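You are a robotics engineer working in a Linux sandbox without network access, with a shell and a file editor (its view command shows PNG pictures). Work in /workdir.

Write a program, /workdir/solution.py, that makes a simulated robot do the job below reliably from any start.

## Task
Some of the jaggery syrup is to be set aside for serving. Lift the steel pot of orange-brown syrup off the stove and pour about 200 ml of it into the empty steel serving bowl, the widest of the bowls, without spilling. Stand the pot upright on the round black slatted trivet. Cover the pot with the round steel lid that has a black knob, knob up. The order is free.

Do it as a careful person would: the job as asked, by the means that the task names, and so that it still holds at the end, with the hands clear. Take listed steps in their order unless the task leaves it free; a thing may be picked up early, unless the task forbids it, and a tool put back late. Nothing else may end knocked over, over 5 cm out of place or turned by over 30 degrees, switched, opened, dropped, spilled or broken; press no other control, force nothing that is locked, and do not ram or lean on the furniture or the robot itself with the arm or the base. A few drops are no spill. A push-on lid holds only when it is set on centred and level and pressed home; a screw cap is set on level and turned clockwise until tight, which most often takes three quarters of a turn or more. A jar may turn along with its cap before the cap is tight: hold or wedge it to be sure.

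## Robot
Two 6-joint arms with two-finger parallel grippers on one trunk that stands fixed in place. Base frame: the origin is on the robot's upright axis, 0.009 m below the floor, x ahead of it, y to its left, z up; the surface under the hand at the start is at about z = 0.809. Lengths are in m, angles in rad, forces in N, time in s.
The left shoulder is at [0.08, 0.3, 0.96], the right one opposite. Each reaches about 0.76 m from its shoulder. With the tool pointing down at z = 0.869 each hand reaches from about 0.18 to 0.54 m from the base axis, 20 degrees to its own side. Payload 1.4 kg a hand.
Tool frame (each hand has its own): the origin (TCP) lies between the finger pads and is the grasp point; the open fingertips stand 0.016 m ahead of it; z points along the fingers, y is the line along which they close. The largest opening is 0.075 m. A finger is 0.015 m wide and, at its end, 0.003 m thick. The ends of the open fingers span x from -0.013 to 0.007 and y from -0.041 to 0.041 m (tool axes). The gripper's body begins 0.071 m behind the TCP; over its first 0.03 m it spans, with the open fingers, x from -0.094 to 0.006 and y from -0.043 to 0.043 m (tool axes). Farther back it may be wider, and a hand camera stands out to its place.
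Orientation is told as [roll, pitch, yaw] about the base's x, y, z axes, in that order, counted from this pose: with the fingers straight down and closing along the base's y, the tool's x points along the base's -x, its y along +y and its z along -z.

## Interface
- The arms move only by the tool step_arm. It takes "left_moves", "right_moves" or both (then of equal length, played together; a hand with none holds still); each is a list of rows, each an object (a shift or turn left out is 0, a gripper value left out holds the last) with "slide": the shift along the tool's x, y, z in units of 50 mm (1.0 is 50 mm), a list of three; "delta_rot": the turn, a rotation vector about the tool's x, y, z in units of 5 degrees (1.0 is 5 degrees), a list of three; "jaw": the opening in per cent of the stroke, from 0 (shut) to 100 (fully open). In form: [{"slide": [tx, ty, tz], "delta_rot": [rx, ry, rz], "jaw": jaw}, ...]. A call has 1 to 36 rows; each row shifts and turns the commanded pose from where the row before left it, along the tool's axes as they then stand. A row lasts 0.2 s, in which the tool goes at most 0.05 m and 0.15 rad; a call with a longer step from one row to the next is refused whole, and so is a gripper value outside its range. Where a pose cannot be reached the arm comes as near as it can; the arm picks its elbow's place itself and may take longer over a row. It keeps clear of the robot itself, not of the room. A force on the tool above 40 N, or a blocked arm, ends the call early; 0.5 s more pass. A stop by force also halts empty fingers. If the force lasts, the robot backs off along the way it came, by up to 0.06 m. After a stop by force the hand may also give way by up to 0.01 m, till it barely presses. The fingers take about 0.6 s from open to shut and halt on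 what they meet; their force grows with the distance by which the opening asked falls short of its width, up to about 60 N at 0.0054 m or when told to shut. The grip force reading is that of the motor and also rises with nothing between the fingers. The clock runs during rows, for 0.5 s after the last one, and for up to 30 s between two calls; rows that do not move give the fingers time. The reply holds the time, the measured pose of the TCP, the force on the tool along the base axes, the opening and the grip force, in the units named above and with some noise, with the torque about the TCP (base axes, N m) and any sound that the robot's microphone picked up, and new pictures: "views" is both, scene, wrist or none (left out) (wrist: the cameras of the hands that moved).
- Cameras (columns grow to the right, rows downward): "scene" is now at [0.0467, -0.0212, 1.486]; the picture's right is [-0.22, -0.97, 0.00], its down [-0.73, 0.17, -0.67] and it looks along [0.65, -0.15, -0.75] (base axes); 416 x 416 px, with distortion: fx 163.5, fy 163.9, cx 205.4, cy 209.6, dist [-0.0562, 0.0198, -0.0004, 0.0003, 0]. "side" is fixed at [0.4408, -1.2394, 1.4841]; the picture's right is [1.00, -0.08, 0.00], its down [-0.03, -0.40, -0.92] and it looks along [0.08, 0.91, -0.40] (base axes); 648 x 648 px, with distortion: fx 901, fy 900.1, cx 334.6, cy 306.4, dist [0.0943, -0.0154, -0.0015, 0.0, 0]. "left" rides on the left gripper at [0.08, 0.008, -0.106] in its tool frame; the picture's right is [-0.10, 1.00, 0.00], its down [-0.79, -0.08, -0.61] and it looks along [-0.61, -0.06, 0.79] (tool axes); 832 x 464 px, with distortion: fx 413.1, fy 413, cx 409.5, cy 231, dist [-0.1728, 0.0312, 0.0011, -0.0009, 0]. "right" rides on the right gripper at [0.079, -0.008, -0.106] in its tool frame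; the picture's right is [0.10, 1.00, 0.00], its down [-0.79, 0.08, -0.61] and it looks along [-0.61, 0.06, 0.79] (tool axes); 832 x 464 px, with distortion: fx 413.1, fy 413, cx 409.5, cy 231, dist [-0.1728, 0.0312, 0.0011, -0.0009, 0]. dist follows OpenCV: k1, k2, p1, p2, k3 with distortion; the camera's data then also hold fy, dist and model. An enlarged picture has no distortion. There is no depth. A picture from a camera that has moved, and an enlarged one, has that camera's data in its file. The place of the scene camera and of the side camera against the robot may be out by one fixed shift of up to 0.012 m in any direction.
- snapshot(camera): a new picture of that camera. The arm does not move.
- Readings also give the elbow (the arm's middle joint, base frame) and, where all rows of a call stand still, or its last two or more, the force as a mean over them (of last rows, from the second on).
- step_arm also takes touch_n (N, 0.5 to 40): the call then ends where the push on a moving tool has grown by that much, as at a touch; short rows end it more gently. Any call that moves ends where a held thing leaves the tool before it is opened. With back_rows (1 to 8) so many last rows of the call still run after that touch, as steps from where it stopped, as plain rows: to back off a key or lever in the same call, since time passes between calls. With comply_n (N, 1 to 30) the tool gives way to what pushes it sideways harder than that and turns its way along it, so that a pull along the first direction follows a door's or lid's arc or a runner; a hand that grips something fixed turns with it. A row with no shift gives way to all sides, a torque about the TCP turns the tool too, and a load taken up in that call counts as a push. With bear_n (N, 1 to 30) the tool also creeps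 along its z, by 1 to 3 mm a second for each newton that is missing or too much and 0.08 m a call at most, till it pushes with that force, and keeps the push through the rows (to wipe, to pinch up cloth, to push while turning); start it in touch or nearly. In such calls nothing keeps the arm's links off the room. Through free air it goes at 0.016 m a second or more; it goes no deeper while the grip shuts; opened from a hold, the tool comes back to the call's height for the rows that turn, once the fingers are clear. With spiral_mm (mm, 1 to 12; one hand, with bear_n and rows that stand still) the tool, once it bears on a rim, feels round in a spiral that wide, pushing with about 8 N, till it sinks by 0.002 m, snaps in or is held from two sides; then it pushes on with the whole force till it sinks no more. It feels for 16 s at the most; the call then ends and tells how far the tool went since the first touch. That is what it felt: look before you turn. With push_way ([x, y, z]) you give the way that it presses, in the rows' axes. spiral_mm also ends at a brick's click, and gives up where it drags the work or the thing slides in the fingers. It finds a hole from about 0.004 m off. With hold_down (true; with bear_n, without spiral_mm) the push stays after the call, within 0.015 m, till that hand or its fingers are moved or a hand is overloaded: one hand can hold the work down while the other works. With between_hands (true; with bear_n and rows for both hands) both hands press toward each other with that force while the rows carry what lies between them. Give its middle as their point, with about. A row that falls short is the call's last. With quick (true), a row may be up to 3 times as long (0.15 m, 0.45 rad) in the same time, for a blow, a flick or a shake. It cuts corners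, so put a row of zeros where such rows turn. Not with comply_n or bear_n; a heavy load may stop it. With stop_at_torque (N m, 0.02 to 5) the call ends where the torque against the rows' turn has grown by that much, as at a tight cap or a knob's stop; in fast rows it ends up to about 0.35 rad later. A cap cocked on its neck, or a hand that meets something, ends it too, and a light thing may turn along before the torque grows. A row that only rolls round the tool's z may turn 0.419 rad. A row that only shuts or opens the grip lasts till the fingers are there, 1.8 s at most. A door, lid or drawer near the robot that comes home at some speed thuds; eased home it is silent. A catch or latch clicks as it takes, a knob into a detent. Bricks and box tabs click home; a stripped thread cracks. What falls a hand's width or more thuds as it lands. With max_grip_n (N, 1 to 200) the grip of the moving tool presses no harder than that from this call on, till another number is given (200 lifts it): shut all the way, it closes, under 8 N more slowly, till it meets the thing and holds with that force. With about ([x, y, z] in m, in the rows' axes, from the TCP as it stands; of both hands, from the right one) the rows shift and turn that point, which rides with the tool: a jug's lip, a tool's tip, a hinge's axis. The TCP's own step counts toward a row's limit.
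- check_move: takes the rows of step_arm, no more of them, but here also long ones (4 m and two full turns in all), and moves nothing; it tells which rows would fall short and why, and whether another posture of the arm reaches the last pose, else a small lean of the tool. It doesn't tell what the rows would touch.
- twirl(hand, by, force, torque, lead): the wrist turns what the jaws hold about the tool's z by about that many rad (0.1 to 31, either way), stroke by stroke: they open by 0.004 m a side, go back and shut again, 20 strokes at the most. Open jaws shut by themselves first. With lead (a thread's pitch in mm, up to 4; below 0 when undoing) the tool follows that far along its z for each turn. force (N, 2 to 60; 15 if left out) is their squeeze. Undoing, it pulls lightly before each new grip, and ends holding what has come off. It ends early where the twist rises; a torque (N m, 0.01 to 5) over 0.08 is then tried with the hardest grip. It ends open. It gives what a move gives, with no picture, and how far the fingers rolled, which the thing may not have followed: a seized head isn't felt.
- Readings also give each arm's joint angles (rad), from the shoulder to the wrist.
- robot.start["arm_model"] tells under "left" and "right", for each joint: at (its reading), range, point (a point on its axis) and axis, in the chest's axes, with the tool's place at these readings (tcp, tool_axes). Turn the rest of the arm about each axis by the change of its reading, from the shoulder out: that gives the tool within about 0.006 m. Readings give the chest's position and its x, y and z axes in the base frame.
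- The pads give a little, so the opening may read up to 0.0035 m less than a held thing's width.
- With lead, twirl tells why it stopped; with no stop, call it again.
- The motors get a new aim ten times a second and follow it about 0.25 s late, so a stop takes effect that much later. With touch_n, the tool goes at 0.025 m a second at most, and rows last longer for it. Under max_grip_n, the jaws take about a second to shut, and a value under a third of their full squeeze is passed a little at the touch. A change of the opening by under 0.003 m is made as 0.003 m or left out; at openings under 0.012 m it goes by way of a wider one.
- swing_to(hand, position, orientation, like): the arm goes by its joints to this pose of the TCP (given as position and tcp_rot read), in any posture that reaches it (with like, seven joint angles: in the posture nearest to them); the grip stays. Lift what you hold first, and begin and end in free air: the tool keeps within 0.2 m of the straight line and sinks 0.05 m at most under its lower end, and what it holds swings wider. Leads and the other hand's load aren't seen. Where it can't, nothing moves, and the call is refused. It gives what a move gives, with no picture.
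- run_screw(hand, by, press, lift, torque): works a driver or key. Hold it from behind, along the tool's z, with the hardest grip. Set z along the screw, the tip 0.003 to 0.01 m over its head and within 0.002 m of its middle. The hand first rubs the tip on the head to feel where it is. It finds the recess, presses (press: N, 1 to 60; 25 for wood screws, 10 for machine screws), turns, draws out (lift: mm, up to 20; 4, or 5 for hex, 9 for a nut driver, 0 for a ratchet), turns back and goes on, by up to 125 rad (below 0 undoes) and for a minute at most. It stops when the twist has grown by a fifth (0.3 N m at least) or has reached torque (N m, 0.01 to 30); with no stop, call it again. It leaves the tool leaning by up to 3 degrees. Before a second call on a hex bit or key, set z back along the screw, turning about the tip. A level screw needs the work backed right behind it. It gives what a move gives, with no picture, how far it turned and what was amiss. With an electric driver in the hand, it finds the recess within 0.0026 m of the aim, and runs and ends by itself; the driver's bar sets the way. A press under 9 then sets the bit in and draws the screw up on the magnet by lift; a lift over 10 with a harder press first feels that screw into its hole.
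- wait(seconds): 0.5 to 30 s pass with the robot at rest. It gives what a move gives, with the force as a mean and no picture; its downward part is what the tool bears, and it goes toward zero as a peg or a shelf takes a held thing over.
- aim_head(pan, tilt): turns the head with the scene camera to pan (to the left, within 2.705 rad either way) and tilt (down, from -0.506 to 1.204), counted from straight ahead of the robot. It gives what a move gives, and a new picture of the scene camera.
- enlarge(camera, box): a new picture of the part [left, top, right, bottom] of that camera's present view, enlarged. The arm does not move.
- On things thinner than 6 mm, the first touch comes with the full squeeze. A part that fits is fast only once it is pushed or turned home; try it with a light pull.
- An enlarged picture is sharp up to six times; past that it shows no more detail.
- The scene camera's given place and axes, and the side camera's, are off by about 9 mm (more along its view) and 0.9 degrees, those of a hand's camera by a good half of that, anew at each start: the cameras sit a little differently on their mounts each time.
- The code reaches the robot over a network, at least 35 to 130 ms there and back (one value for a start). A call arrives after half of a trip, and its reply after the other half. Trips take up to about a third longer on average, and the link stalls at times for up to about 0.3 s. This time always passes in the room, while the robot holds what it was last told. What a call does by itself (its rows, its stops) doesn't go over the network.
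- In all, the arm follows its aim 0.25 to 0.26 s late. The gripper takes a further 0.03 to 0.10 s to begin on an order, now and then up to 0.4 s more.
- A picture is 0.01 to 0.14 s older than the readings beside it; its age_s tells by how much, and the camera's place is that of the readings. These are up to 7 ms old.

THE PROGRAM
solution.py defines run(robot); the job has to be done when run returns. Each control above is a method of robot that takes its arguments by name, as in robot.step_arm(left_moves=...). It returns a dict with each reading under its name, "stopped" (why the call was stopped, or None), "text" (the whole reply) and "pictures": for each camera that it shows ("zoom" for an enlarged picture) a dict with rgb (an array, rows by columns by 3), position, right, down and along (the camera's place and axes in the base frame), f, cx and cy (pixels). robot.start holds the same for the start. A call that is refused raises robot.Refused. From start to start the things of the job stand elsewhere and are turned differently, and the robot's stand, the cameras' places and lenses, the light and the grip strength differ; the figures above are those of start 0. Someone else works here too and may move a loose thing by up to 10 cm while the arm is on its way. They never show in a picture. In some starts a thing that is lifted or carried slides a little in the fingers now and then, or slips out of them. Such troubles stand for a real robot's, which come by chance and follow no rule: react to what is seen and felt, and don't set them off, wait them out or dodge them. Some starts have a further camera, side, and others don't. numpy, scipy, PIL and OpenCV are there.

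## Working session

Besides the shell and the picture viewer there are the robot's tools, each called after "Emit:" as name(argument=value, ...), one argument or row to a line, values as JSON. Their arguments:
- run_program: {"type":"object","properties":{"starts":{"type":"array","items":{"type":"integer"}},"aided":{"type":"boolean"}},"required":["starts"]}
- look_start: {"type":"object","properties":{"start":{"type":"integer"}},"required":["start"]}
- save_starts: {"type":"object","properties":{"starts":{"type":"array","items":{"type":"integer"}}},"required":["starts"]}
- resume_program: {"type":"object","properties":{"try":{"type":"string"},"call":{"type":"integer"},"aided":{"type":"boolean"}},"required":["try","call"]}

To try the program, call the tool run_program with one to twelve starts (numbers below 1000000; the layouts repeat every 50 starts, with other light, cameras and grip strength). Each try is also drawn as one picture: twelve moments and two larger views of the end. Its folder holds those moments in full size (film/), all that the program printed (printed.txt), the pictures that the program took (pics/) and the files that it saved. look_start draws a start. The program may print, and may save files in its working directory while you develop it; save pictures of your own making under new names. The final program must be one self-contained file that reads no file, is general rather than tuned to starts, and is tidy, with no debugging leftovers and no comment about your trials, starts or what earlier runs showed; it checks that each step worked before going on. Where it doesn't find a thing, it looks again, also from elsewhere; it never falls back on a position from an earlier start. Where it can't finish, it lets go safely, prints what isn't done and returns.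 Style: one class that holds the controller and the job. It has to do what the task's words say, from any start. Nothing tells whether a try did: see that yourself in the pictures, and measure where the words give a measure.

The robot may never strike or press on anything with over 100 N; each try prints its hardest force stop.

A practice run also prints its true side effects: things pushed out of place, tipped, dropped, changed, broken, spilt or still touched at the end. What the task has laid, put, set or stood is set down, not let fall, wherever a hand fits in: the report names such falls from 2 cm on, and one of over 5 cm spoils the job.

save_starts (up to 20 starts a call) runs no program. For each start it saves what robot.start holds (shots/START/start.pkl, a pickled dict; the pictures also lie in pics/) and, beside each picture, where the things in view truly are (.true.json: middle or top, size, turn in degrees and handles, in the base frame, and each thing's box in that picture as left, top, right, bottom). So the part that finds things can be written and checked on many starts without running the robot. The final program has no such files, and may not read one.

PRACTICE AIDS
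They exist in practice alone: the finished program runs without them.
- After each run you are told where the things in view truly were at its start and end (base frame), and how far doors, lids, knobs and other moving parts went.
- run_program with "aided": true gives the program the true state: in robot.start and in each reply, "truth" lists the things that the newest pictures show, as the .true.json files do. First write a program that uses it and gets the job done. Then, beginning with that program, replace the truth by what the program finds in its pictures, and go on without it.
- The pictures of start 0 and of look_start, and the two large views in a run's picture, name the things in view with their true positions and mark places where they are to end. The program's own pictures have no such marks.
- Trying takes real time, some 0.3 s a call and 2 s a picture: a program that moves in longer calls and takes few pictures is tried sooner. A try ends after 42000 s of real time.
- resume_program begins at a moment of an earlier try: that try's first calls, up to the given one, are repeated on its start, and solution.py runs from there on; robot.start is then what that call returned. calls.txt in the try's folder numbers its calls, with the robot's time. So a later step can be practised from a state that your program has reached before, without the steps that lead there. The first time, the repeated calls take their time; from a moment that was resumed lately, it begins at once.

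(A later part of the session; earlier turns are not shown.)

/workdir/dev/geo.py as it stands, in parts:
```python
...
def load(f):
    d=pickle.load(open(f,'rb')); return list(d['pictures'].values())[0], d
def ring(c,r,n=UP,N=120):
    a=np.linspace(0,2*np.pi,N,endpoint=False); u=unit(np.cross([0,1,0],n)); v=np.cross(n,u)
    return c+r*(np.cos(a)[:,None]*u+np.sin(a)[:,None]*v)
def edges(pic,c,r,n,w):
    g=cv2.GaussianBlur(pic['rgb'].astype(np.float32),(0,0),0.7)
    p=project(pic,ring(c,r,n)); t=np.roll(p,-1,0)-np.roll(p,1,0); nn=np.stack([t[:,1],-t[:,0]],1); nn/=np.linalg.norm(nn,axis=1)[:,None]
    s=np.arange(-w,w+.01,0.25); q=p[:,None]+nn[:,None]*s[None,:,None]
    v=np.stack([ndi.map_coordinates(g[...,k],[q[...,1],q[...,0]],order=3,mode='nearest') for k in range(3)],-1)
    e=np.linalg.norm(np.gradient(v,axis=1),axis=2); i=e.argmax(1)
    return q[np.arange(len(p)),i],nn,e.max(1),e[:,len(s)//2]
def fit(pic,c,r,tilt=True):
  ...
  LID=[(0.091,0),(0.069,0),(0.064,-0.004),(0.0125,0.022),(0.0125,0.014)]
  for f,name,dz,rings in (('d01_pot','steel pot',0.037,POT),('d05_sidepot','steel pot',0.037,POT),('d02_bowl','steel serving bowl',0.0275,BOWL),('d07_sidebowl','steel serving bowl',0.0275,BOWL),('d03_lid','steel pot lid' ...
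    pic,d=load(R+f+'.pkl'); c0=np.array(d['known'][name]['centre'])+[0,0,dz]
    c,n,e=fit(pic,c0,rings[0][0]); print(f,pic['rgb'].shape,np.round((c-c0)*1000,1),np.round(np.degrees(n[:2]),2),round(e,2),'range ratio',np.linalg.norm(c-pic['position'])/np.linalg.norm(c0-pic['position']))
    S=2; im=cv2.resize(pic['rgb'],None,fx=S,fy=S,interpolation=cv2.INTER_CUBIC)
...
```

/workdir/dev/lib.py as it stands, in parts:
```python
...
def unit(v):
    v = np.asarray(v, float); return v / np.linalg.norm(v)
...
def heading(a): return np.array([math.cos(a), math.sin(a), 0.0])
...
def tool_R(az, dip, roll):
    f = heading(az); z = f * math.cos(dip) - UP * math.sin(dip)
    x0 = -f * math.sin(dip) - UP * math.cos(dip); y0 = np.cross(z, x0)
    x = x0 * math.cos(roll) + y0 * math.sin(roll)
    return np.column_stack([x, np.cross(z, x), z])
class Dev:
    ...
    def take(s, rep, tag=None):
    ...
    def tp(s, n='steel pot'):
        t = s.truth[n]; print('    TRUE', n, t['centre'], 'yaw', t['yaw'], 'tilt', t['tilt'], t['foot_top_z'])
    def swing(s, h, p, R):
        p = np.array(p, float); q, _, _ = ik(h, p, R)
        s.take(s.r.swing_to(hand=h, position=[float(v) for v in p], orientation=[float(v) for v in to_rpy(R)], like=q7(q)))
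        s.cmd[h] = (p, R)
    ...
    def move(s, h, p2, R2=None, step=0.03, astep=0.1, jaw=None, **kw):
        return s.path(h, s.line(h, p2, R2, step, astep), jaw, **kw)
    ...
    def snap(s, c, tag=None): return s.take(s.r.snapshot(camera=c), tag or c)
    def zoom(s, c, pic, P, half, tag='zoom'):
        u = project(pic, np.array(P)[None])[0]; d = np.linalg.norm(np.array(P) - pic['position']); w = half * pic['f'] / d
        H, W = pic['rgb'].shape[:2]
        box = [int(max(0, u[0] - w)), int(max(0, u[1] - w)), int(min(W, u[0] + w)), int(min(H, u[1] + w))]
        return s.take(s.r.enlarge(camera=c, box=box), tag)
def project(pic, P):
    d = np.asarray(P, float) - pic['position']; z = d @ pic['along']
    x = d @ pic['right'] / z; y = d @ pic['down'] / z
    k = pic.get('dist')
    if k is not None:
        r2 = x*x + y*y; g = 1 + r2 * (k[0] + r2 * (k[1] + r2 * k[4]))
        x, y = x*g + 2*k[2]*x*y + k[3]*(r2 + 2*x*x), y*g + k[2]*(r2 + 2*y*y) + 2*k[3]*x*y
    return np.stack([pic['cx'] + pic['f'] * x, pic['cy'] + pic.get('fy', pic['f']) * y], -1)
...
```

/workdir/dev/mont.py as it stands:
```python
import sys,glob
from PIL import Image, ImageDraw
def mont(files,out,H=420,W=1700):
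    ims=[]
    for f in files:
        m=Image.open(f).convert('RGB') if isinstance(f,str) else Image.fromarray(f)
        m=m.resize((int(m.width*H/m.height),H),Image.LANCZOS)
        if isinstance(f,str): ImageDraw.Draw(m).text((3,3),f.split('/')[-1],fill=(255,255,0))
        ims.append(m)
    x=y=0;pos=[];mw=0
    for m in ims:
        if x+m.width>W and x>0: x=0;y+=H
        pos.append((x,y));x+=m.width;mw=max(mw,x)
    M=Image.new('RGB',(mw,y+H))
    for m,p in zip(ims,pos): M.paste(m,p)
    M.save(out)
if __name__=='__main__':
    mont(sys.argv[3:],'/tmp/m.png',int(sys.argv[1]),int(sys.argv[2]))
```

View /tmp/m.png

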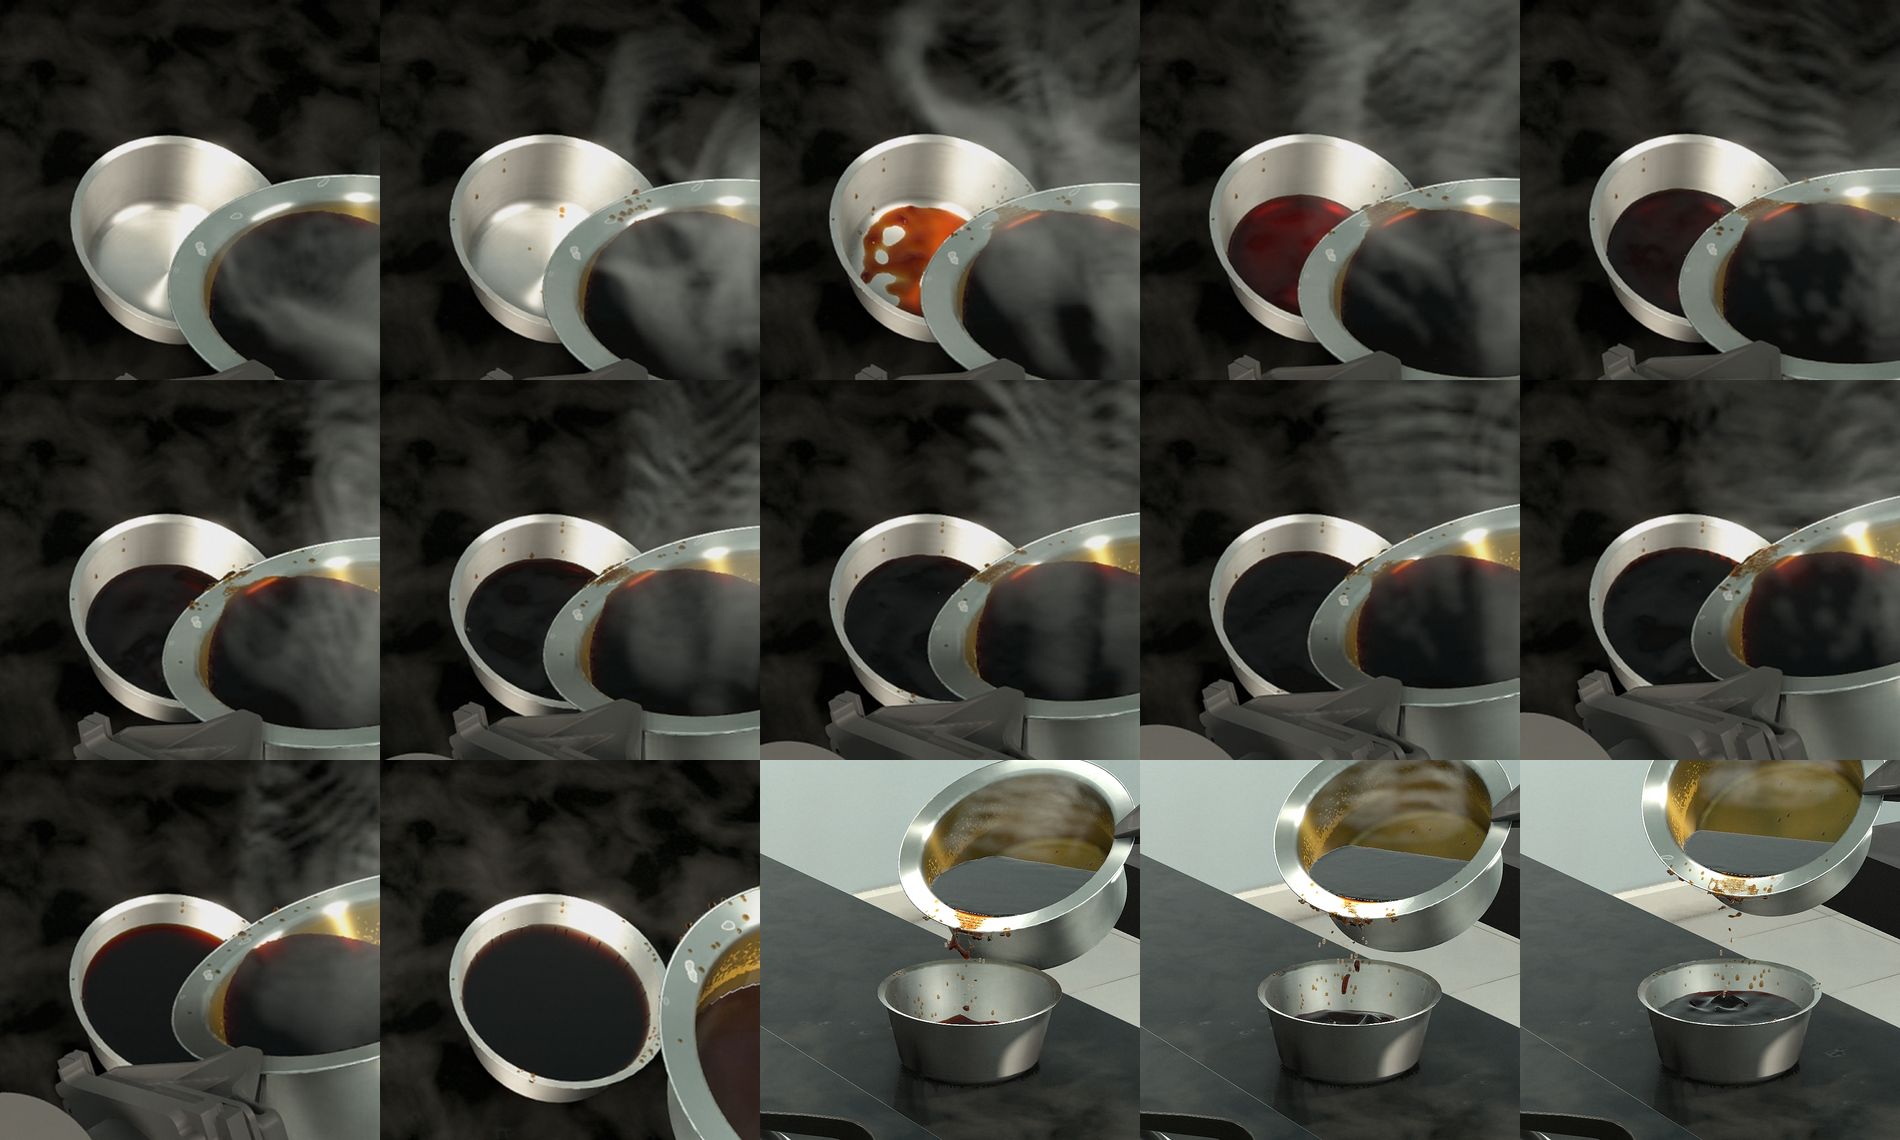

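```bash
cd /workdir/dev; cat > lev.py <<'E'
from geo import *
import glob
R='../runs/006_start2/'
pic,d=load(R+'d02_bowl.pkl'); c0=np.array(d['known']['steel serving bowl']['centre'])+[0,0,.0275]
c,n,e=fit(pic,c0,0.064); print(c-c0,n,e)
def left(t,r0=0.0685,r1=0.073,H=0.069):
    x=np.linspace(-1,1,400)[:,None]; z=np.linspace(0,H,300)[None]; r=r0+(r1-r0)*z/H
    ins=(z-H)*np.cos(t)-(x*r-r1)*np.sin(t)<0
    return (ins*2*r*r*np.sqrt(1-x*x)).mean()*2*H*1e6
for f in sorted(glob.glob(R+'d*_pour.pkl'))[5:]:
    pic,d=load(f); cc=c.copy()
    for w in (5,3,2,1.5):
        q,nn,e,_=edges(pic,cc,0.064,n,w)
        x=least_squares(lambda x:((project(pic,ring(np.r_[x,cc[2]],0.064,n))-q)*nn).sum(1),cc[:2],loss='cauchy',f_scale=0.3,x_scale=.001).x; cc[:2]=x
    g=cv2.GaussianBlur(pic['rgb'][...,1].astype(np.float32),(0,0),0.7)
    far=(ring(0*c,1,n)@unit((cc-pic['position'])*[1,1,0]))>0
    def sc(h):
        r=0.0585+(h+.002)*0.22
        a=project(pic,ring(cc+n*(h+.0007),r,n))[far]; b=project(pic,ring(cc+n*(h-.0007),r,n))[far]
        return (ndi.map_coordinates(g,a.T[::-1],order=1)-ndi.map_coordinates(g,b.T[::-1],order=1)).clip(0).sum()
    hs=np.arange(-.052,-.005,.0002); h=hs[np.argmax([sc(h) for h in hs])]; x=np.array([0.0585+(h+.002)*0.22,h])
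    for w in (2,1.5):
        q,nn,e,_=edges(pic,cc+n*x[1],x[0],n,w); ok=(e>8)&((ring(0*c,1,n)@unit((cc-pic['position'])*[1,1,0]))>-0.2)
        x=least_squares(lambda x:((project(pic,ring(cc+n*x[1],x[0],n))-q)*nn).sum(1)[ok],x,loss='cauchy',f_scale=0.3,x_scale=.001).x
    z=np.linspace(-.054,h,200); V=(np.pi*(0.0585+(z+.002)*.22)**2).mean()*(h+.054)*1e6-2
    t=d['known']['steel pot']; a=t['foot_top_z'][1]-t['foot_top_z'][0]
    print(d['last']['time_s'],'h',round(h*1000,1),'free r,h',np.round(x*1000,1),'V',round(V),'tilt',t['tilt'],'left',round(left(np.radians(t['tilt']))),'sum',round(V+left(np.radians(t['tilt']))))
E
python3 lev.py
```

```text
[-0.00981673  0.00218581 -0.0224396 ] [-0.00239956 -0.00633561  0.99997705] 0.009812022663566212
58.5 h -44.8 free r,h [ 49.1 -44.8] V 65 tilt 32 left 384 sum 449
62.4 h -39.8 free r,h [ 49.8 -39.3] V 104 tilt 34 left 348 sum 451
66.4 h -35.4 free r,h [ 51.1 -36.2] V 139 tilt 36 left 315 sum 454
70.3 h -30.8 free r,h [ 52.4 -31.1] V 178 tilt 38 left 285 sum 463
74.3 h -27.6 free r,h [ 52.7 -27.7] V 205 tilt 40 left 258 sum 463
78.2 h -25.0 free r,h [ 53.8 -25.2] V 228 tilt 42 left 234 sum 462
82.2 h -21.8 free r,h [ 54.3 -22.2] V 257 tilt 44 left 211 sum 469
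89.0 h -20.8 free r,h [ 54.5 -20.9] V 267 tilt 44 left 211 sum 478
95.8 h -18.4 free r,h [ 55.1 -18.7] V 289 tilt 44 left 211 sum 500
101.0 h -19.2 free r,h [ 54.9 -19.3] V 282 tilt 2 left 1038 sum 1320
```

```bash
cd /workdir/dev; cat > e4.py <<'E'
def run(robot):
    rad = math.radians
    D = Dev(robot); T = D.truth
    for h, s in (('right', -1), ('left', 1)):
        D.move(h, [0.38, 0.3 * s, 0.99], step=0.045)
        D.swing(h, [0.08, 0.62 * s, 1.05], tool_R(1.5 * s, 1.2, 0))
    sc = D.take(robot.aim_head(pan=0.0, tilt=0.88), 'head')['pictures']['scene']
    pot = np.array(T['steel pot']['centre']); bowl = np.array(T['steel serving bowl']['centre'])
    lid = np.array(T['steel pot lid']['centre']); tri = np.array(T['trivet']['centre'])
    for n, P in (('pot', pot + [0, 0, .037]), ('bowl', bowl), ('lid', lid), ('trivet', tri)):
        D.zoom('scene', sc, P, 0.16, n)
    h = 'left'
    az = math.atan2(lid[1] - 0.3, lid[0] - 0.06); R = tool_R(az, rad(55), 0)
    D.swing(h, lid + [0, 0, 0.07] - 0.02 * heading(az), R); D.snap(h, 'wlid')
    D.move(h, lid + [0, 0, 0.2], step=0.045)
    for h, s in (('left', 1), ('right', -1)):
        az = math.atan2(pot[1] - 0.3 * s, pot[0] - 0.06); top = pot + [0, 0, 0.037]
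        D.swing(h, np.array([0.06, 0.3 * s, 1.15]) + heading(az) * 0.48, tool_R(az, rad(25), 0)); D.snap(h, 'tips' + h)
        R = tool_R(az, rad(10), math.pi / 2); g = top - heading(az) * 0.089
        D.swing(h, g - R[:, 2] * 0.06 + R[:, 0] * 0.04 + [0, 0, 0.03], R); D.snap(h, 'look' + h)
        D.move(h, g - R[:, 2] * 0.04); D.snap(h, 'near' + h)
        if h == 'left':
            D.move(h, g - R[:, 2] * 0.15, step=0.045); D.swing(h, [0.08, 0.62 * s, 1.05], tool_R(1.5 * s, 1.2, 0))
E
cat lib.py e4.py > ../solution.py
```

```text
(no output)
```

Emit:
run_program(
  starts=[0,1,3,4,5,6,7,8],
  aided=true,
)

```text
start 0: the program ran to its end; ended at 23 s after 26 calls; force stops 0; side effects: none; picture: runs/007_start0/film.png
truly, at the start (base frame, m): steel pot middle [0.76, -0.116, 0.991], turned -92.0 degrees; steel serving bowl middle [0.498, -0.359, 0.836], turned -116.0 degrees; trivet middle [0.515, -0.116, 0.816], turned 2.0 degrees; steel pot lid middle [0.359, 0.172, 0.822], turned 180.0 degrees; rear burner knob middle [0.602, -0.334, 0.864], turned to 0.0 degrees (shut 0.0, open 170.0); wire strainer middle [0.619, 0.253, 0.833], turned -89.0 degrees; left burner knob middle [0.609, -0.17, 0.864], turned to 0.0 degrees (shut 0.0, open 170.0); right burner knob middle [0.595, -0.499, 0.864], turned to 0.0 degrees (shut 0.0, open 170.0); pot tongs middle [0.716, 0.153, 0.814], turned -84.0 degrees; tongs arm middle [0.735, 0.14, 0.816], turned to 9.0 degrees (shut 0.0, open 32.0); small steel bowl middle [0.772, 0.389, 0.828], turned -92.0 degrees; burner head middle [0.76, -0.116, 0.926], turned -92.0 degrees; pan support middle [0.762, -0.118, 0.933], turned -92.0 degrees; small steel bowl middle [0.822, 0.267, 0.828],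 turned -92.0 degrees; pan support middle [0.742, -0.565, 0.933], turned -92.0 degrees; steel plate middle [0.692, 0.623, 0.819], turned -92.0 degrees
truly, at the end (base frame, m): steel pot middle [0.76, -0.116, 0.991], turned -92.0 degrees; steel serving bowl middle [0.498, -0.359, 0.836], turned -116.0 degrees; trivet middle [0.515, -0.116, 0.816], turned 2.0 degrees; steel pot lid middle [0.359, 0.172, 0.822], turned 180.0 degrees; burner head middle [0.76, -0.116, 0.926], turned -92.0 degrees; left burner knob middle [0.609, -0.17, 0.864], turned to 0.0 degrees (shut 0.0, open 170.0); pan support middle [0.762, -0.118, 0.933], turned -92.0 degrees; rear burner knob middle [0.602, -0.334, 0.864], turned to 0.0 degrees (shut 0.0, open 170.0); burner head middle [0.857, -0.345, 0.926], turned -92.0 degrees; pan support middle [0.856, -0.346, 0.933], turned -92.0 degrees; pot tongs middle [0.716, 0.153, 0.814], turned -84.0 degrees; tongs arm middle [0.735, 0.14, 0.816], turned to 9.0 degrees (shut 0.0, open 32.0); right burner knob middle [0.595, -0.499, 0.864], turned to 0.0 degrees (shut 0.0, open 170.0); burner head middle [0.742, -0.565, 0.926], turned -92.0 degrees; pan support middle [0.742, -0.565, 0.933], turned -92.0 degrees
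truly, parts that move: rear burner knob turns from 0 (shut) to 170 (open) degrees: 0 at the start, 0 to 0 on the way, 0 at the end; left burner knob turns from 0 (shut) to 170 (open) degrees: 0 at the start, 0 to 0 on the way, 0 at the end; right burner knob turns from 0 (shut) to 170 (open) degrees: 0 at the start, 0 to 0 on the way, 0 at the end; tongs arm turns from 0 (shut) to 32 (open) degrees: 9 at the start, 9 to 9 on the way, 9 at the end

start 1: the program ran to its end; ended at 22 s after 26 calls; force stops 0; side effects: none; picture: runs/007_start1/film.png
truly, at the start (base frame, m): steel pot middle [0.759, -0.069, 0.987], turned -92.0 degrees; steel serving bowl middle [0.397, -0.246, 0.832], turned 14.0 degrees; trivet middle [0.512, -0.059, 0.813], turned 75.0 degrees; steel pot lid middle [0.403, 0.19, 0.818], turned 20.0 degrees; rear burner knob middle [0.602, -0.288, 0.86], turned to 0.0 degrees (shut 0.0, open 170.0); wire strainer middle [0.617, 0.299, 0.829], turned -89.0 degrees; left burner knob middle [0.608, -0.123, 0.86], turned to 0.0 degrees (shut 0.0, open 170.0); pot tongs middle [0.714, 0.2, 0.81], turned -84.0 degrees; tongs arm middle [0.733, 0.187, 0.812], turned to 9.0 degrees (shut 0.0, open 32.0); small steel bowl middle [0.769, 0.436, 0.824], turned -92.0 degrees; pan support middle [0.742, -0.519, 0.929], turned -92.0 degrees; small steel bowl middle [0.82, 0.314, 0.824], turned -92.0 degrees; burner head middle [0.759, -0.069, 0.923], turned -92.0 degrees; pan support middle [0.761, -0.071, 0.929], turned -92.0 degrees; pressure cooker middle [0.716, -0.576, 1.008], turned -114.0 degrees
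truly, at the end (base frame, m): steel pot middle [0.759, -0.069, 0.987], turned -92.0 degrees; steel serving bowl middle [0.397, -0.246, 0.832], turned 14.0 degrees; trivet middle [0.512, -0.059, 0.813], turned 75.0 degrees; steel pot lid middle [0.486, 0.211, 0.818], turned 21.0 degrees; burner head middle [0.759, -0.069, 0.923], turned -92.0 degrees; left burner knob middle [0.608, -0.123, 0.86], turned to 0.0 degrees (shut 0.0, open 170.0); pan support middle [0.761, -0.071, 0.929], turned -92.0 degrees; rear burner knob middle [0.602, -0.288, 0.86], turned to 0.0 degrees (shut 0.0, open 170.0); burner head middle [0.857, -0.298, 0.923], turned -92.0 degrees; pan support middle [0.856, -0.299, 0.929], turned -92.0 degrees; pot tongs middle [0.714, 0.2, 0.81], turned -84.0 degrees; tongs arm middle [0.733, 0.187, 0.812], turned to 9.0 degrees (shut 0.0, open 32.0); right burner knob middle [0.595, -0.453, 0.86], turned to 0.0 degrees (shut 0.0, open 170.0); burner head middle [0.742, -0.519, 0.923], turned -92.0 degrees; pan support middle [0.742, -0.519, 0.929], turned -92.0 degrees
truly, parts that move: rear burner knob turns from 0 (shut) to 170 (open) degrees: 0 at the start, 0 to 0 on the way, 0 at the end; left burner knob turns from 0 (shut) to 170 (open) degrees: 0 at the start, 0 to 0 on the way, 0 at the end; tongs arm turns from 0 (shut) to 32 (open) degrees: 9 at the start, 9 to 9 on the way, 9 at the end; right burner knob turns from 0 (shut) to 170 (open) degrees: 0 at the start, 0 to 0 on the way, 0 at the end

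start 3: the program ran to its end; ended at 23 s after 26 calls; force stops 0; side effects: none; picture: runs/007_start3/film.png
truly, at the start (base frame, m): steel pot middle [0.763, 0.018, 0.975], turned -88.0 degrees; steel serving bowl middle [0.417, -0.213, 0.821], turned 150.0 degrees; trivet middle [0.403, -0.019, 0.801], turned 170.0 degrees; steel pot lid middle [0.368, 0.26, 0.807], turned -152.0 degrees; rear burner knob middle [0.62, -0.211, 0.848], turned to 0.0 degrees (shut 0.0, open 170.0); wire strainer middle [0.597, 0.376, 0.818], turned -85.0 degrees; right burner knob middle [0.625, -0.376, 0.848], turned to 0.0 degrees (shut 0.0, open 170.0); pot tongs middle [0.7, 0.283, 0.799], turned -80.0 degrees; left burner knob middle [0.615, -0.046, 0.848], turned to 0.0 degrees (shut 0.0, open 170.0); tongs arm middle [0.72, 0.272, 0.801], turned to 9.0 degrees (shut 0.0, open 32.0); pan support middle [0.776, -0.432, 0.918], turned -88.0 degrees; small steel bowl middle [0.74, 0.523, 0.813], turned -88.0 degrees; pressure cooker middle [0.753, -0.491, 0.996], turned -110.0 degrees; small steel bowl middle [0.798, 0.404, 0.813], turned -88.0 degrees
truly, at the end (base frame, m): steel pot middle [0.763, 0.018, 0.975], turned -88.0 degrees; steel serving bowl middle [0.417, -0.213, 0.821], turned 150.0 degrees; trivet middle [0.403, -0.019, 0.801], turned 170.0 degrees; steel pot lid middle [0.368, 0.26, 0.807], turned -152.0 degrees; burner head middle [0.763, 0.018, 0.911], turned -88.0 degrees; pan support middle [0.764, 0.016, 0.918], turned -88.0 degrees; left burner knob middle [0.615, -0.046, 0.848], turned to 0.0 degrees (shut 0.0, open 170.0); rear burner knob middle [0.62, -0.211, 0.848], turned to 0.0 degrees (shut 0.0, open 170.0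); burner head middle [0.875, -0.204, 0.911], turned -88.0 degrees; pan support middle [0.875, -0.205, 0.918], turned -88.0 degrees; pot tongs middle [0.7, 0.283, 0.799], turned -80.0 degrees; tongs arm middle [0.72, 0.272, 0.801], turned to 9.0 degrees (shut 0.0, open 32.0); right burner knob middle [0.625, -0.376, 0.848], turned to 0.0 degrees (shut 0.0, open 170.0); burner head middle [0.776, -0.432, 0.911], turned -88.0 degrees; pan support middle [0.776, -0.432, 0.918], turned -88.0 degrees
truly, parts that move: rear burner knob turns from 0 (shut) to 170 (open) degrees: 0 at the start, 0 to 0 on the way, 0 at the end; right burner knob turns from 0 (shut) to 170 (open) degrees: 0 at the start, 0 to 0 on the way, 0 at the end; left burner knob turns from 0 (shut) to 170 (open) degrees: 0 at the start, 0 to 0 on the way, 0 at the end; tongs arm turns from 0 (shut) to 32 (open) degrees: 9 at the start, 9 to 9 on the way, 9 at the end

start 4: the program ran to its end; ended at 22 s after 26 calls; force stops 0; side effects: none; picture: runs/007_start4/film.png
truly, at the start (base frame, m): steel pot middle [0.768, -0.028, 0.973], turned -93.0 degrees; steel serving bowl middle [0.417, -0.25, 0.818], turned 74.0 degrees; trivet middle [0.409, 0.047, 0.798], turned 145.0 degrees; steel pot lid middle [0.439, 0.32, 0.804], turned -91.0 degrees; rear burner knob middle [0.608, -0.246, 0.846], turned to 0.0 degrees (shut 0.0, open 170.0); wire strainer middle [0.63, 0.341, 0.815], turned -90.0 degrees; left burner knob middle [0.616, -0.081, 0.846], turned to 0.0 degrees (shut 0.0, open 170.0); pot tongs middle [0.726, 0.241, 0.796], turned -85.0 degrees; tongs arm middle [0.745, 0.228, 0.798], turned to 9.0 degrees (shut 0.0, open 32.0); pressure cooker middle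 [0.719, -0.535, 0.993], turned -115.0 degrees; small steel bowl middle [0.784, 0.477, 0.81], turned -93.0 degrees
truly, at the end (base frame, m): steel pot middle [0.768, -0.028, 0.973], turned -93.0 degrees; steel serving bowl middle [0.417, -0.25, 0.818], turned 74.0 degrees; trivet middle [0.409, 0.047, 0.798], turned 145.0 degrees; steel pot lid middle [0.439, 0.32, 0.804], turned -91.0 degrees; burner head middle [0.768, -0.028, 0.908], turned -93.0 degrees; pan support middle [0.77, -0.031, 0.915], turned -93.0 degrees; left burner knob middle [0.616, -0.081, 0.846], turned to 0.0 degrees (shut 0.0, open 170.0); rear burner knob middle [0.608, -0.246, 0.846], turned to 0.0 degrees (shut 0.0, open 170.0); burner head middle [0.863, -0.258, 0.908], turned -93.0 degrees; pan support middle [0.863, -0.259, 0.915], turned -93.0 degrees; right burner knob middle [0.6, -0.41, 0.846], turned to 0.0 degrees (shut 0.0, open 170.0); pot tongs middle [0.726, 0.241, 0.796], turned -85.0 degrees; tongs arm middle [0.745, 0.228, 0.798], turned to 9.0 degrees (shut 0.0, open 32.0); burner head middle [0.746, -0.478, 0.908], turned -93.0 degrees; pan support middle [0.746, -0.478, 0.915], turned -93.0 degrees; pressure cooker middle [0.719, -0.535, 0.993], turned -115.0 degrees
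truly, parts that move: rear burner knob turns from 0 (shut) to 170 (open) degrees: 0 at the start, 0 to 0 on the way, 0 at the end; left burner knob turns from 0 (shut) to 170 (open) degrees: 0 at the start, 0 to 0 on the way, 0 at the end; tongs arm turns from 0 (shut) to 32 (open) degrees: 9 at the start, 9 to 9 on the way, 9 at the end; right burner knob turns from 0 (shut) to 170 (open) degrees: 0 at the start, 0 to 0 on the way, 0 at the end

start 5: the program ran to its end; ended at 22 s after 26 calls; force stops 0; side effects: none; picture: runs/007_start5/film.png
truly, at the start (base frame, m): steel pot middle [0.749, -0.043, 0.98], turned -92.0 degrees; steel serving bowl middle [0.499, -0.342, 0.825], turned 133.0 degrees; trivet middle [0.524, -0.025, 0.806], turned -112.0 degrees; steel pot lid middle [0.344, 0.211, 0.812], turned -10.0 degrees; rear burner knob middle [0.593, -0.264, 0.853], turned to 0.0 degrees (shut 0.0, open 170.0); wire strainer middle [0.603, 0.323, 0.822], turned -89.0 degrees; left burner knob middle [0.598, -0.099, 0.853], turned to 0.0 degrees (shut 0.0, open 170.0); pot tongs middle [0.701, 0.225, 0.804], turned -84.0 degrees; tongs arm middle [0.72, 0.212, 0.805], turned to 9.0 degrees (shut 0.0, open 32.0); pan support middle [0.736, -0.493, 0.922], turned -92.0 degrees; burner head middle [0.736, -0.493, 0.916], turned -92.0 degrees; pressure cooker middle [0.71, -0.551, 1.001], turned -114.0 degrees; small steel bowl middle [0.806, 0.34, 0.817], turned -92.0 degrees; burner head middle [0.749, -0.043, 0.916], turned -92.0 degrees; pan support middle [0.75, -0.046, 0.922], turned -92.0 degrees
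truly, at the end (base frame, m): steel pot middle [0.749, -0.043, 0.98], turned -92.0 degrees; steel serving bowl middle [0.499, -0.342, 0.825], turned 133.0 degrees; trivet middle [0.524, -0.025, 0.806], turned -112.0 degrees; steel pot lid middle [0.344, 0.211, 0.812], turned -10.0 degrees; burner head middle [0.749, -0.043, 0.916], turned -92.0 degrees; pan support middle [0.75, -0.046, 0.922], turned -92.0 degrees; left burner knob middle [0.598, -0.099, 0.853], turned to 0.0 degrees (shut 0.0, open 170.0); rear burner knob middle [0.593, -0.264, 0.853], turned to 0.0 degrees (shut 0.0, open 170.0); burner head middle [0.848, -0.271, 0.916], turned -92.0 degrees; pan support middle [0.848, -0.273, 0.922], turned -92.0 degrees; pot tongs middle [0.701, 0.225, 0.804], turned -84.0 degrees; tongs arm middle [0.72, 0.212, 0.805], turned to 9.0 degrees (shut 0.0, open 32.0); right burner knob middle [0.588, -0.429, 0.853], turned to 0.0 degrees (shut 0.0, open 170.0); burner head middle [0.736, -0.493, 0.916], turned -92.0 degrees; pan support middle [0.736, -0.493, 0.922], turned -92.0 degrees; pressure cooker middle [0.71, -0.551, 1.001], turned -114.0 degrees
truly, parts that move: rear burner knob turns from 0 (shut) to 170 (open) degrees: 0 at the start, 0 to 0 on the way, 0 at the end; left burner knob turns from 0 (shut) to 170 (open) degrees: 0 at the start, 0 to 0 on the way, 0 at the end; tongs arm turns from 0 (shut) to 32 (open) degrees: 9 at the start, 9 to 9 on the way, 9 at the end; right burner knob turns from 0 (shut) to 170 (open) degrees: 0 at the start, 0 to 0 on the way, 0 at the end

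start 6: the program ran to its end; ended at 21 s after 26 calls; force stops 0; side effects: none; picture: runs/007_start6/film.png
truly, at the start (base frame, m): steel pot middle [0.744, -0.043, 0.978], turned -89.0 degrees; steel serving bowl middle [0.408, -0.234, 0.823], turned -4.0 degrees; trivet middle [0.458, -0.063, 0.804], turned 1.0 degrees; steel pot lid middle [0.351, 0.178, 0.809], turned -40.0 degrees; rear burner knob middle [0.596, -0.269, 0.851], turned to 0.0 degrees (shut 0.0, open 170.0); wire strainer middle [0.584, 0.318, 0.82], turned -86.0 degrees; right burner knob middle [0.598, -0.434, 0.851], turned to 0.0 degrees (shut 0.0, open 170.0); left burner knob middle [0.595, -0.104, 0.851], turned to 0.0 degrees (shut 0.0, open 170.0); pot tongs middle [0.686, 0.223, 0.801], turned -81.0 degrees; tongs arm middle [0.705, 0.212, 0.803], turned to 9.0 degrees (shut 0.0, open 32.0); small steel bowl middle [0.73, 0.462, 0.815], turned -89.0 degrees; small steel bowl middle [0.786, 0.343, 0.815], turned -89.0 degrees; pan support middle [0.748, -0.493, 0.92], turned -89.0 degrees; pressure cooker middle [0.725, -0.552, 0.999], turned -111.0 degrees; burner head middle [0.744, -0.043, 0.914], turned -89.0 degrees; pan support middle [0.745, -0.045, 0.92], turned -89.0 degrees
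truly, at the end (base frame, m): steel pot middle [0.744, -0.043, 0.978], turned -89.0 degrees; steel serving bowl middle [0.408, -0.234, 0.823], turned -4.0 degrees; trivet middle [0.458, -0.063, 0.804], turned 1.0 degrees; steel pot lid middle [0.351, 0.178, 0.809], turned -40.0 degrees; burner head middle [0.744, -0.043, 0.914], turned -89.0 degrees; pan support middle [0.745, -0.045, 0.92], turned -89.0 degrees; left burner knob middle [0.595, -0.104, 0.851], turned to 0.0 degrees (shut 0.0, open 170.0); rear burner knob middle [0.596, -0.269, 0.851], turned to 0.0 degrees (shut 0.0, open 170.0); burner head middle [0.852, -0.267, 0.914], turned -89.0 degrees; pan support middle [0.851, -0.268, 0.92], turned -89.0 degrees; pot tongs middle [0.686, 0.223, 0.801], turned -81.0 degrees; tongs arm middle [0.705, 0.212, 0.803], turned to 9.0 degrees (shut 0.0, open 32.0); right burner knob middle [0.598, -0.434, 0.851], turned to 0.0 degrees (shut 0.0, open 170.0); burner head middle [0.748, -0.493, 0.914], turned -89.0 degrees; pan support middle [0.748, -0.493, 0.92], turned -89.0 degrees; pressure cooker middle [0.725, -0.552, 0.999], turned -111.0 degrees
truly, parts that move: rear burner knob turns from 0 (shut) to 170 (open) degrees: 0 at the start, 0 to 0 on the way, 0 at the end; right burner knob turns from 0 (shut) to 170 (open) degrees: 0 at the start, 0 to 0 on the way, 0 at the end; left burner knob turns from 0 (shut) to 170 (open) degrees: 0 at the start, 0 to 0 on the way, 0 at the end; tongs arm turns from 0 (shut) to 32 (open) degrees: 9 at the start, 9 to 9 on the way, 9 at the end

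start 7: the program ran to its end; ended at 22 s after 26 calls; force stops 0; side effects: none; picture: runs/007_start7/film.png
truly, at the start (base frame, m): steel pot middle [0.749, 0.021, 0.975], turned -86.0 degrees; steel serving bowl middle [0.506, -0.223, 0.82], turned 76.0 degrees; trivet middle [0.491, 0.004, 0.8], turned -86.0 degrees; steel pot lid middle [0.348, 0.174, 0.806], turned -175.0 degrees; wire strainer middle [0.569, 0.372, 0.817], turned -83.0 degrees; rear burner knob middle [0.616, -0.213, 0.848], turned to 0.0 degrees (shut 0.0, open 170.0); right burner knob middle [0.627, -0.378, 0.848], turned to 0.0 degrees (shut 0.0, open 170.0); pot tongs middle [0.676, 0.284, 0.798], turned -78.0 degrees; tongs arm middle [0.696, 0.273, 0.8], turned to 9.0 degrees (shut 0.0, open 32.0); left burner knob middle [0.604, -0.049, 0.848], turned to 0.0 degrees (shut 0.0, open 170.0); small steel bowl middle [0.706, 0.524, 0.812], turned -86.0 degrees; small steel bowl middle [0.769, 0.408, 0.812], turned -86.0 degrees; pan support middle [0.78, -0.428, 0.917], turned -86.0 degrees; pressure cooker middle [0.76, -0.488, 0.996], turned -108.0 degrees; burner head middle [0.749, 0.021, 0.91], turned -86.0 degrees; pan support middle [0.751, 0.019, 0.917], turned -86.0 degrees
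truly, at the end (base frame, m): steel pot middle [0.749, 0.021, 0.975], turned -86.0 degrees; steel serving bowl middle [0.506, -0.223, 0.82], turned 76.0 degrees; trivet middle [0.491, 0.004, 0.8], turned -86.0 degrees; steel pot lid middle [0.348, 0.174, 0.806], turned -175.0 degrees; left burner knob middle [0.604, -0.049, 0.848], turned to 0.0 degrees (shut 0.0, open 170.0); burner head middle [0.749, 0.021, 0.91], turned -86.0 degrees; pan support middle [0.751, 0.019, 0.917], turned -86.0 degrees; rear burner knob middle [0.616, -0.213, 0.848], turned to 0.0 degrees (shut 0.0, open 170.0); burner head middle [0.87, -0.196, 0.91], turned -86.0 degrees; pan support middle [0.87, -0.197, 0.917], turned -86.0 degrees; pot tongs middle [0.676, 0.284, 0.798], turned -78.0 degrees; tongs arm middle [0.696, 0.273, 0.8], turned to 9.0 degrees (shut 0.0, open 32.0); right burner knob middle [0.627, -0.378, 0.848], turned to 0.0 degrees (shut 0.0, open 170.0); burner head middle [0.78, -0.428, 0.91], turned -86.0 degrees; pan support middle [0.78, -0.428, 0.917], turned -86.0 degrees; pressure cooker middle [0.76, -0.488, 0.996], turned -108.0 degrees
truly, parts that move: rear burner knob turns from 0 (shut) to 170 (open) degrees: 0 at the start, 0 to 0 on the way, 0 at the end; right burner knob turns from 0 (shut) to 170 (open) degrees: 0 at the start, 0 to 0 on the way, 0 at the end; tongs arm turns from 0 (shut) to 32 (open) degrees: 9 at the start, 9 to 9 on the way, 9 at the end; left burner knob turns from 0 (shut) to 170 (open) degrees: 0 at the start, 0 to 0 on the way, 0 at the end

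start 8: the program ran to its end; ended at 22 s after 26 calls; force stops 0; side effects: none; picture: runs/007_start8/film.png
truly, at the start (base frame, m): steel pot middle [0.748, -0.098, 0.986], turned -91.0 degrees; steel serving bowl middle [0.418, -0.386, 0.831], turned 110.0 degrees; trivet middle [0.459, -0.092, 0.812], turned 62.0 degrees; steel pot lid middle [0.389, 0.189, 0.817], turned -22.0 degrees; rear burner knob middle [0.596, -0.32, 0.859], turned to 0.0 degrees (shut 0.0, open 170.0); wire strainer middle [0.597, 0.267, 0.828], turned -88.0 degrees; left burner knob middle [0.598, -0.155, 0.859], turned to 0.0 degrees (shut 0.0, open 170.0); right burner knob middle [0.593, -0.485, 0.859], turned to 0.0 degrees (shut 0.0, open 170.0); pot tongs middle [0.697, 0.17, 0.809], turned -83.0 degrees; tongs arm middle [0.716, 0.158, 0.811], turned to 9.0 degrees (shut 0.0, open 32.0); small steel bowl middle [0.747, 0.408, 0.823], turned -91.0 degrees; burner head middle [0.748, -0.098, 0.922], turned -91.0 degrees; pan support middle [0.75, -0.1, 0.928], turned -91.0 degrees; small steel bowl middle [0.8, 0.287, 0.823], turned -91.0 degrees; pan support middle [0.742, -0.548, 0.928], turned -91.0 degrees; steel plate middle [0.66, 0.639, 0.814], turned -91.0 degrees
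truly, at the end (base frame, m): steel pot middle [0.748, -0.098, 0.986], turned -91.0 degrees; steel serving bowl middle [0.418, -0.386, 0.831], turned 110.0 degrees; trivet middle [0.459, -0.092, 0.812], turned 62.0 degrees; steel pot lid middle [0.389, 0.189, 0.817], turned -22.0 degrees; burner head middle [0.748, -0.098, 0.922], turned -91.0 degrees; pan support middle [0.75, -0.1, 0.928], turned -91.0 degrees; left burner knob middle [0.598, -0.155, 0.859], turned to 0.0 degrees (shut 0.0, open 170.0); rear burner knob middle [0.596, -0.32, 0.859], turned to 0.0 degrees (shut 0.0, open 170.0); burner head middle [0.851, -0.324, 0.922], turned -91.0 degrees; pan support middle [0.851, -0.325, 0.928], turned -91.0 degrees; pot tongs middle [0.697, 0.17, 0.809], turned -83.0 degrees; tongs arm middle [0.716, 0.158, 0.811], turned to 9.0 degrees (shut 0.0, open 32.0); right burner knob middle [0.593, -0.485, 0.859], turned to 0.0 degrees (shut 0.0, open 170.0); burner head middle [0.742, -0.548, 0.922], turned -91.0 degrees; pan support middle [0.742, -0.548, 0.928], turned -91.0 degrees
truly, parts that move: rear burner knob turns from 0 (shut) to 170 (open) degrees: 0 at the start, 0 to 0 on the way, 0 at the end; left burner knob turns from 0 (shut) to 170 (open) degrees: 0 at the start, 0 to 0 on the way, 0 at the end; right burner knob turns from 0 (shut) to 170 (open) degrees: 0 at the start, 0 to 0 on the way, 0 at the end; tongs arm turns from 0 (shut) to 32 (open) degrees: 9 at the start, 9 to 9 on the way, 9 at the end
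```

```bash
cd /workdir/dev; python3 - <<'E'
from geo import *
import glob
ims=[]
for s in (0,1,4,7):
    for t in ('wlid','tipsleft','lookleft','nearleft'):
        ims.append(load(glob.glob(f'../runs/007_start{s}/d*_{t}.pkl')[0])[0]['rgb'])
mont(ims,'/tmp/m.png',250,1900)
E
```

```text
(no output)
```

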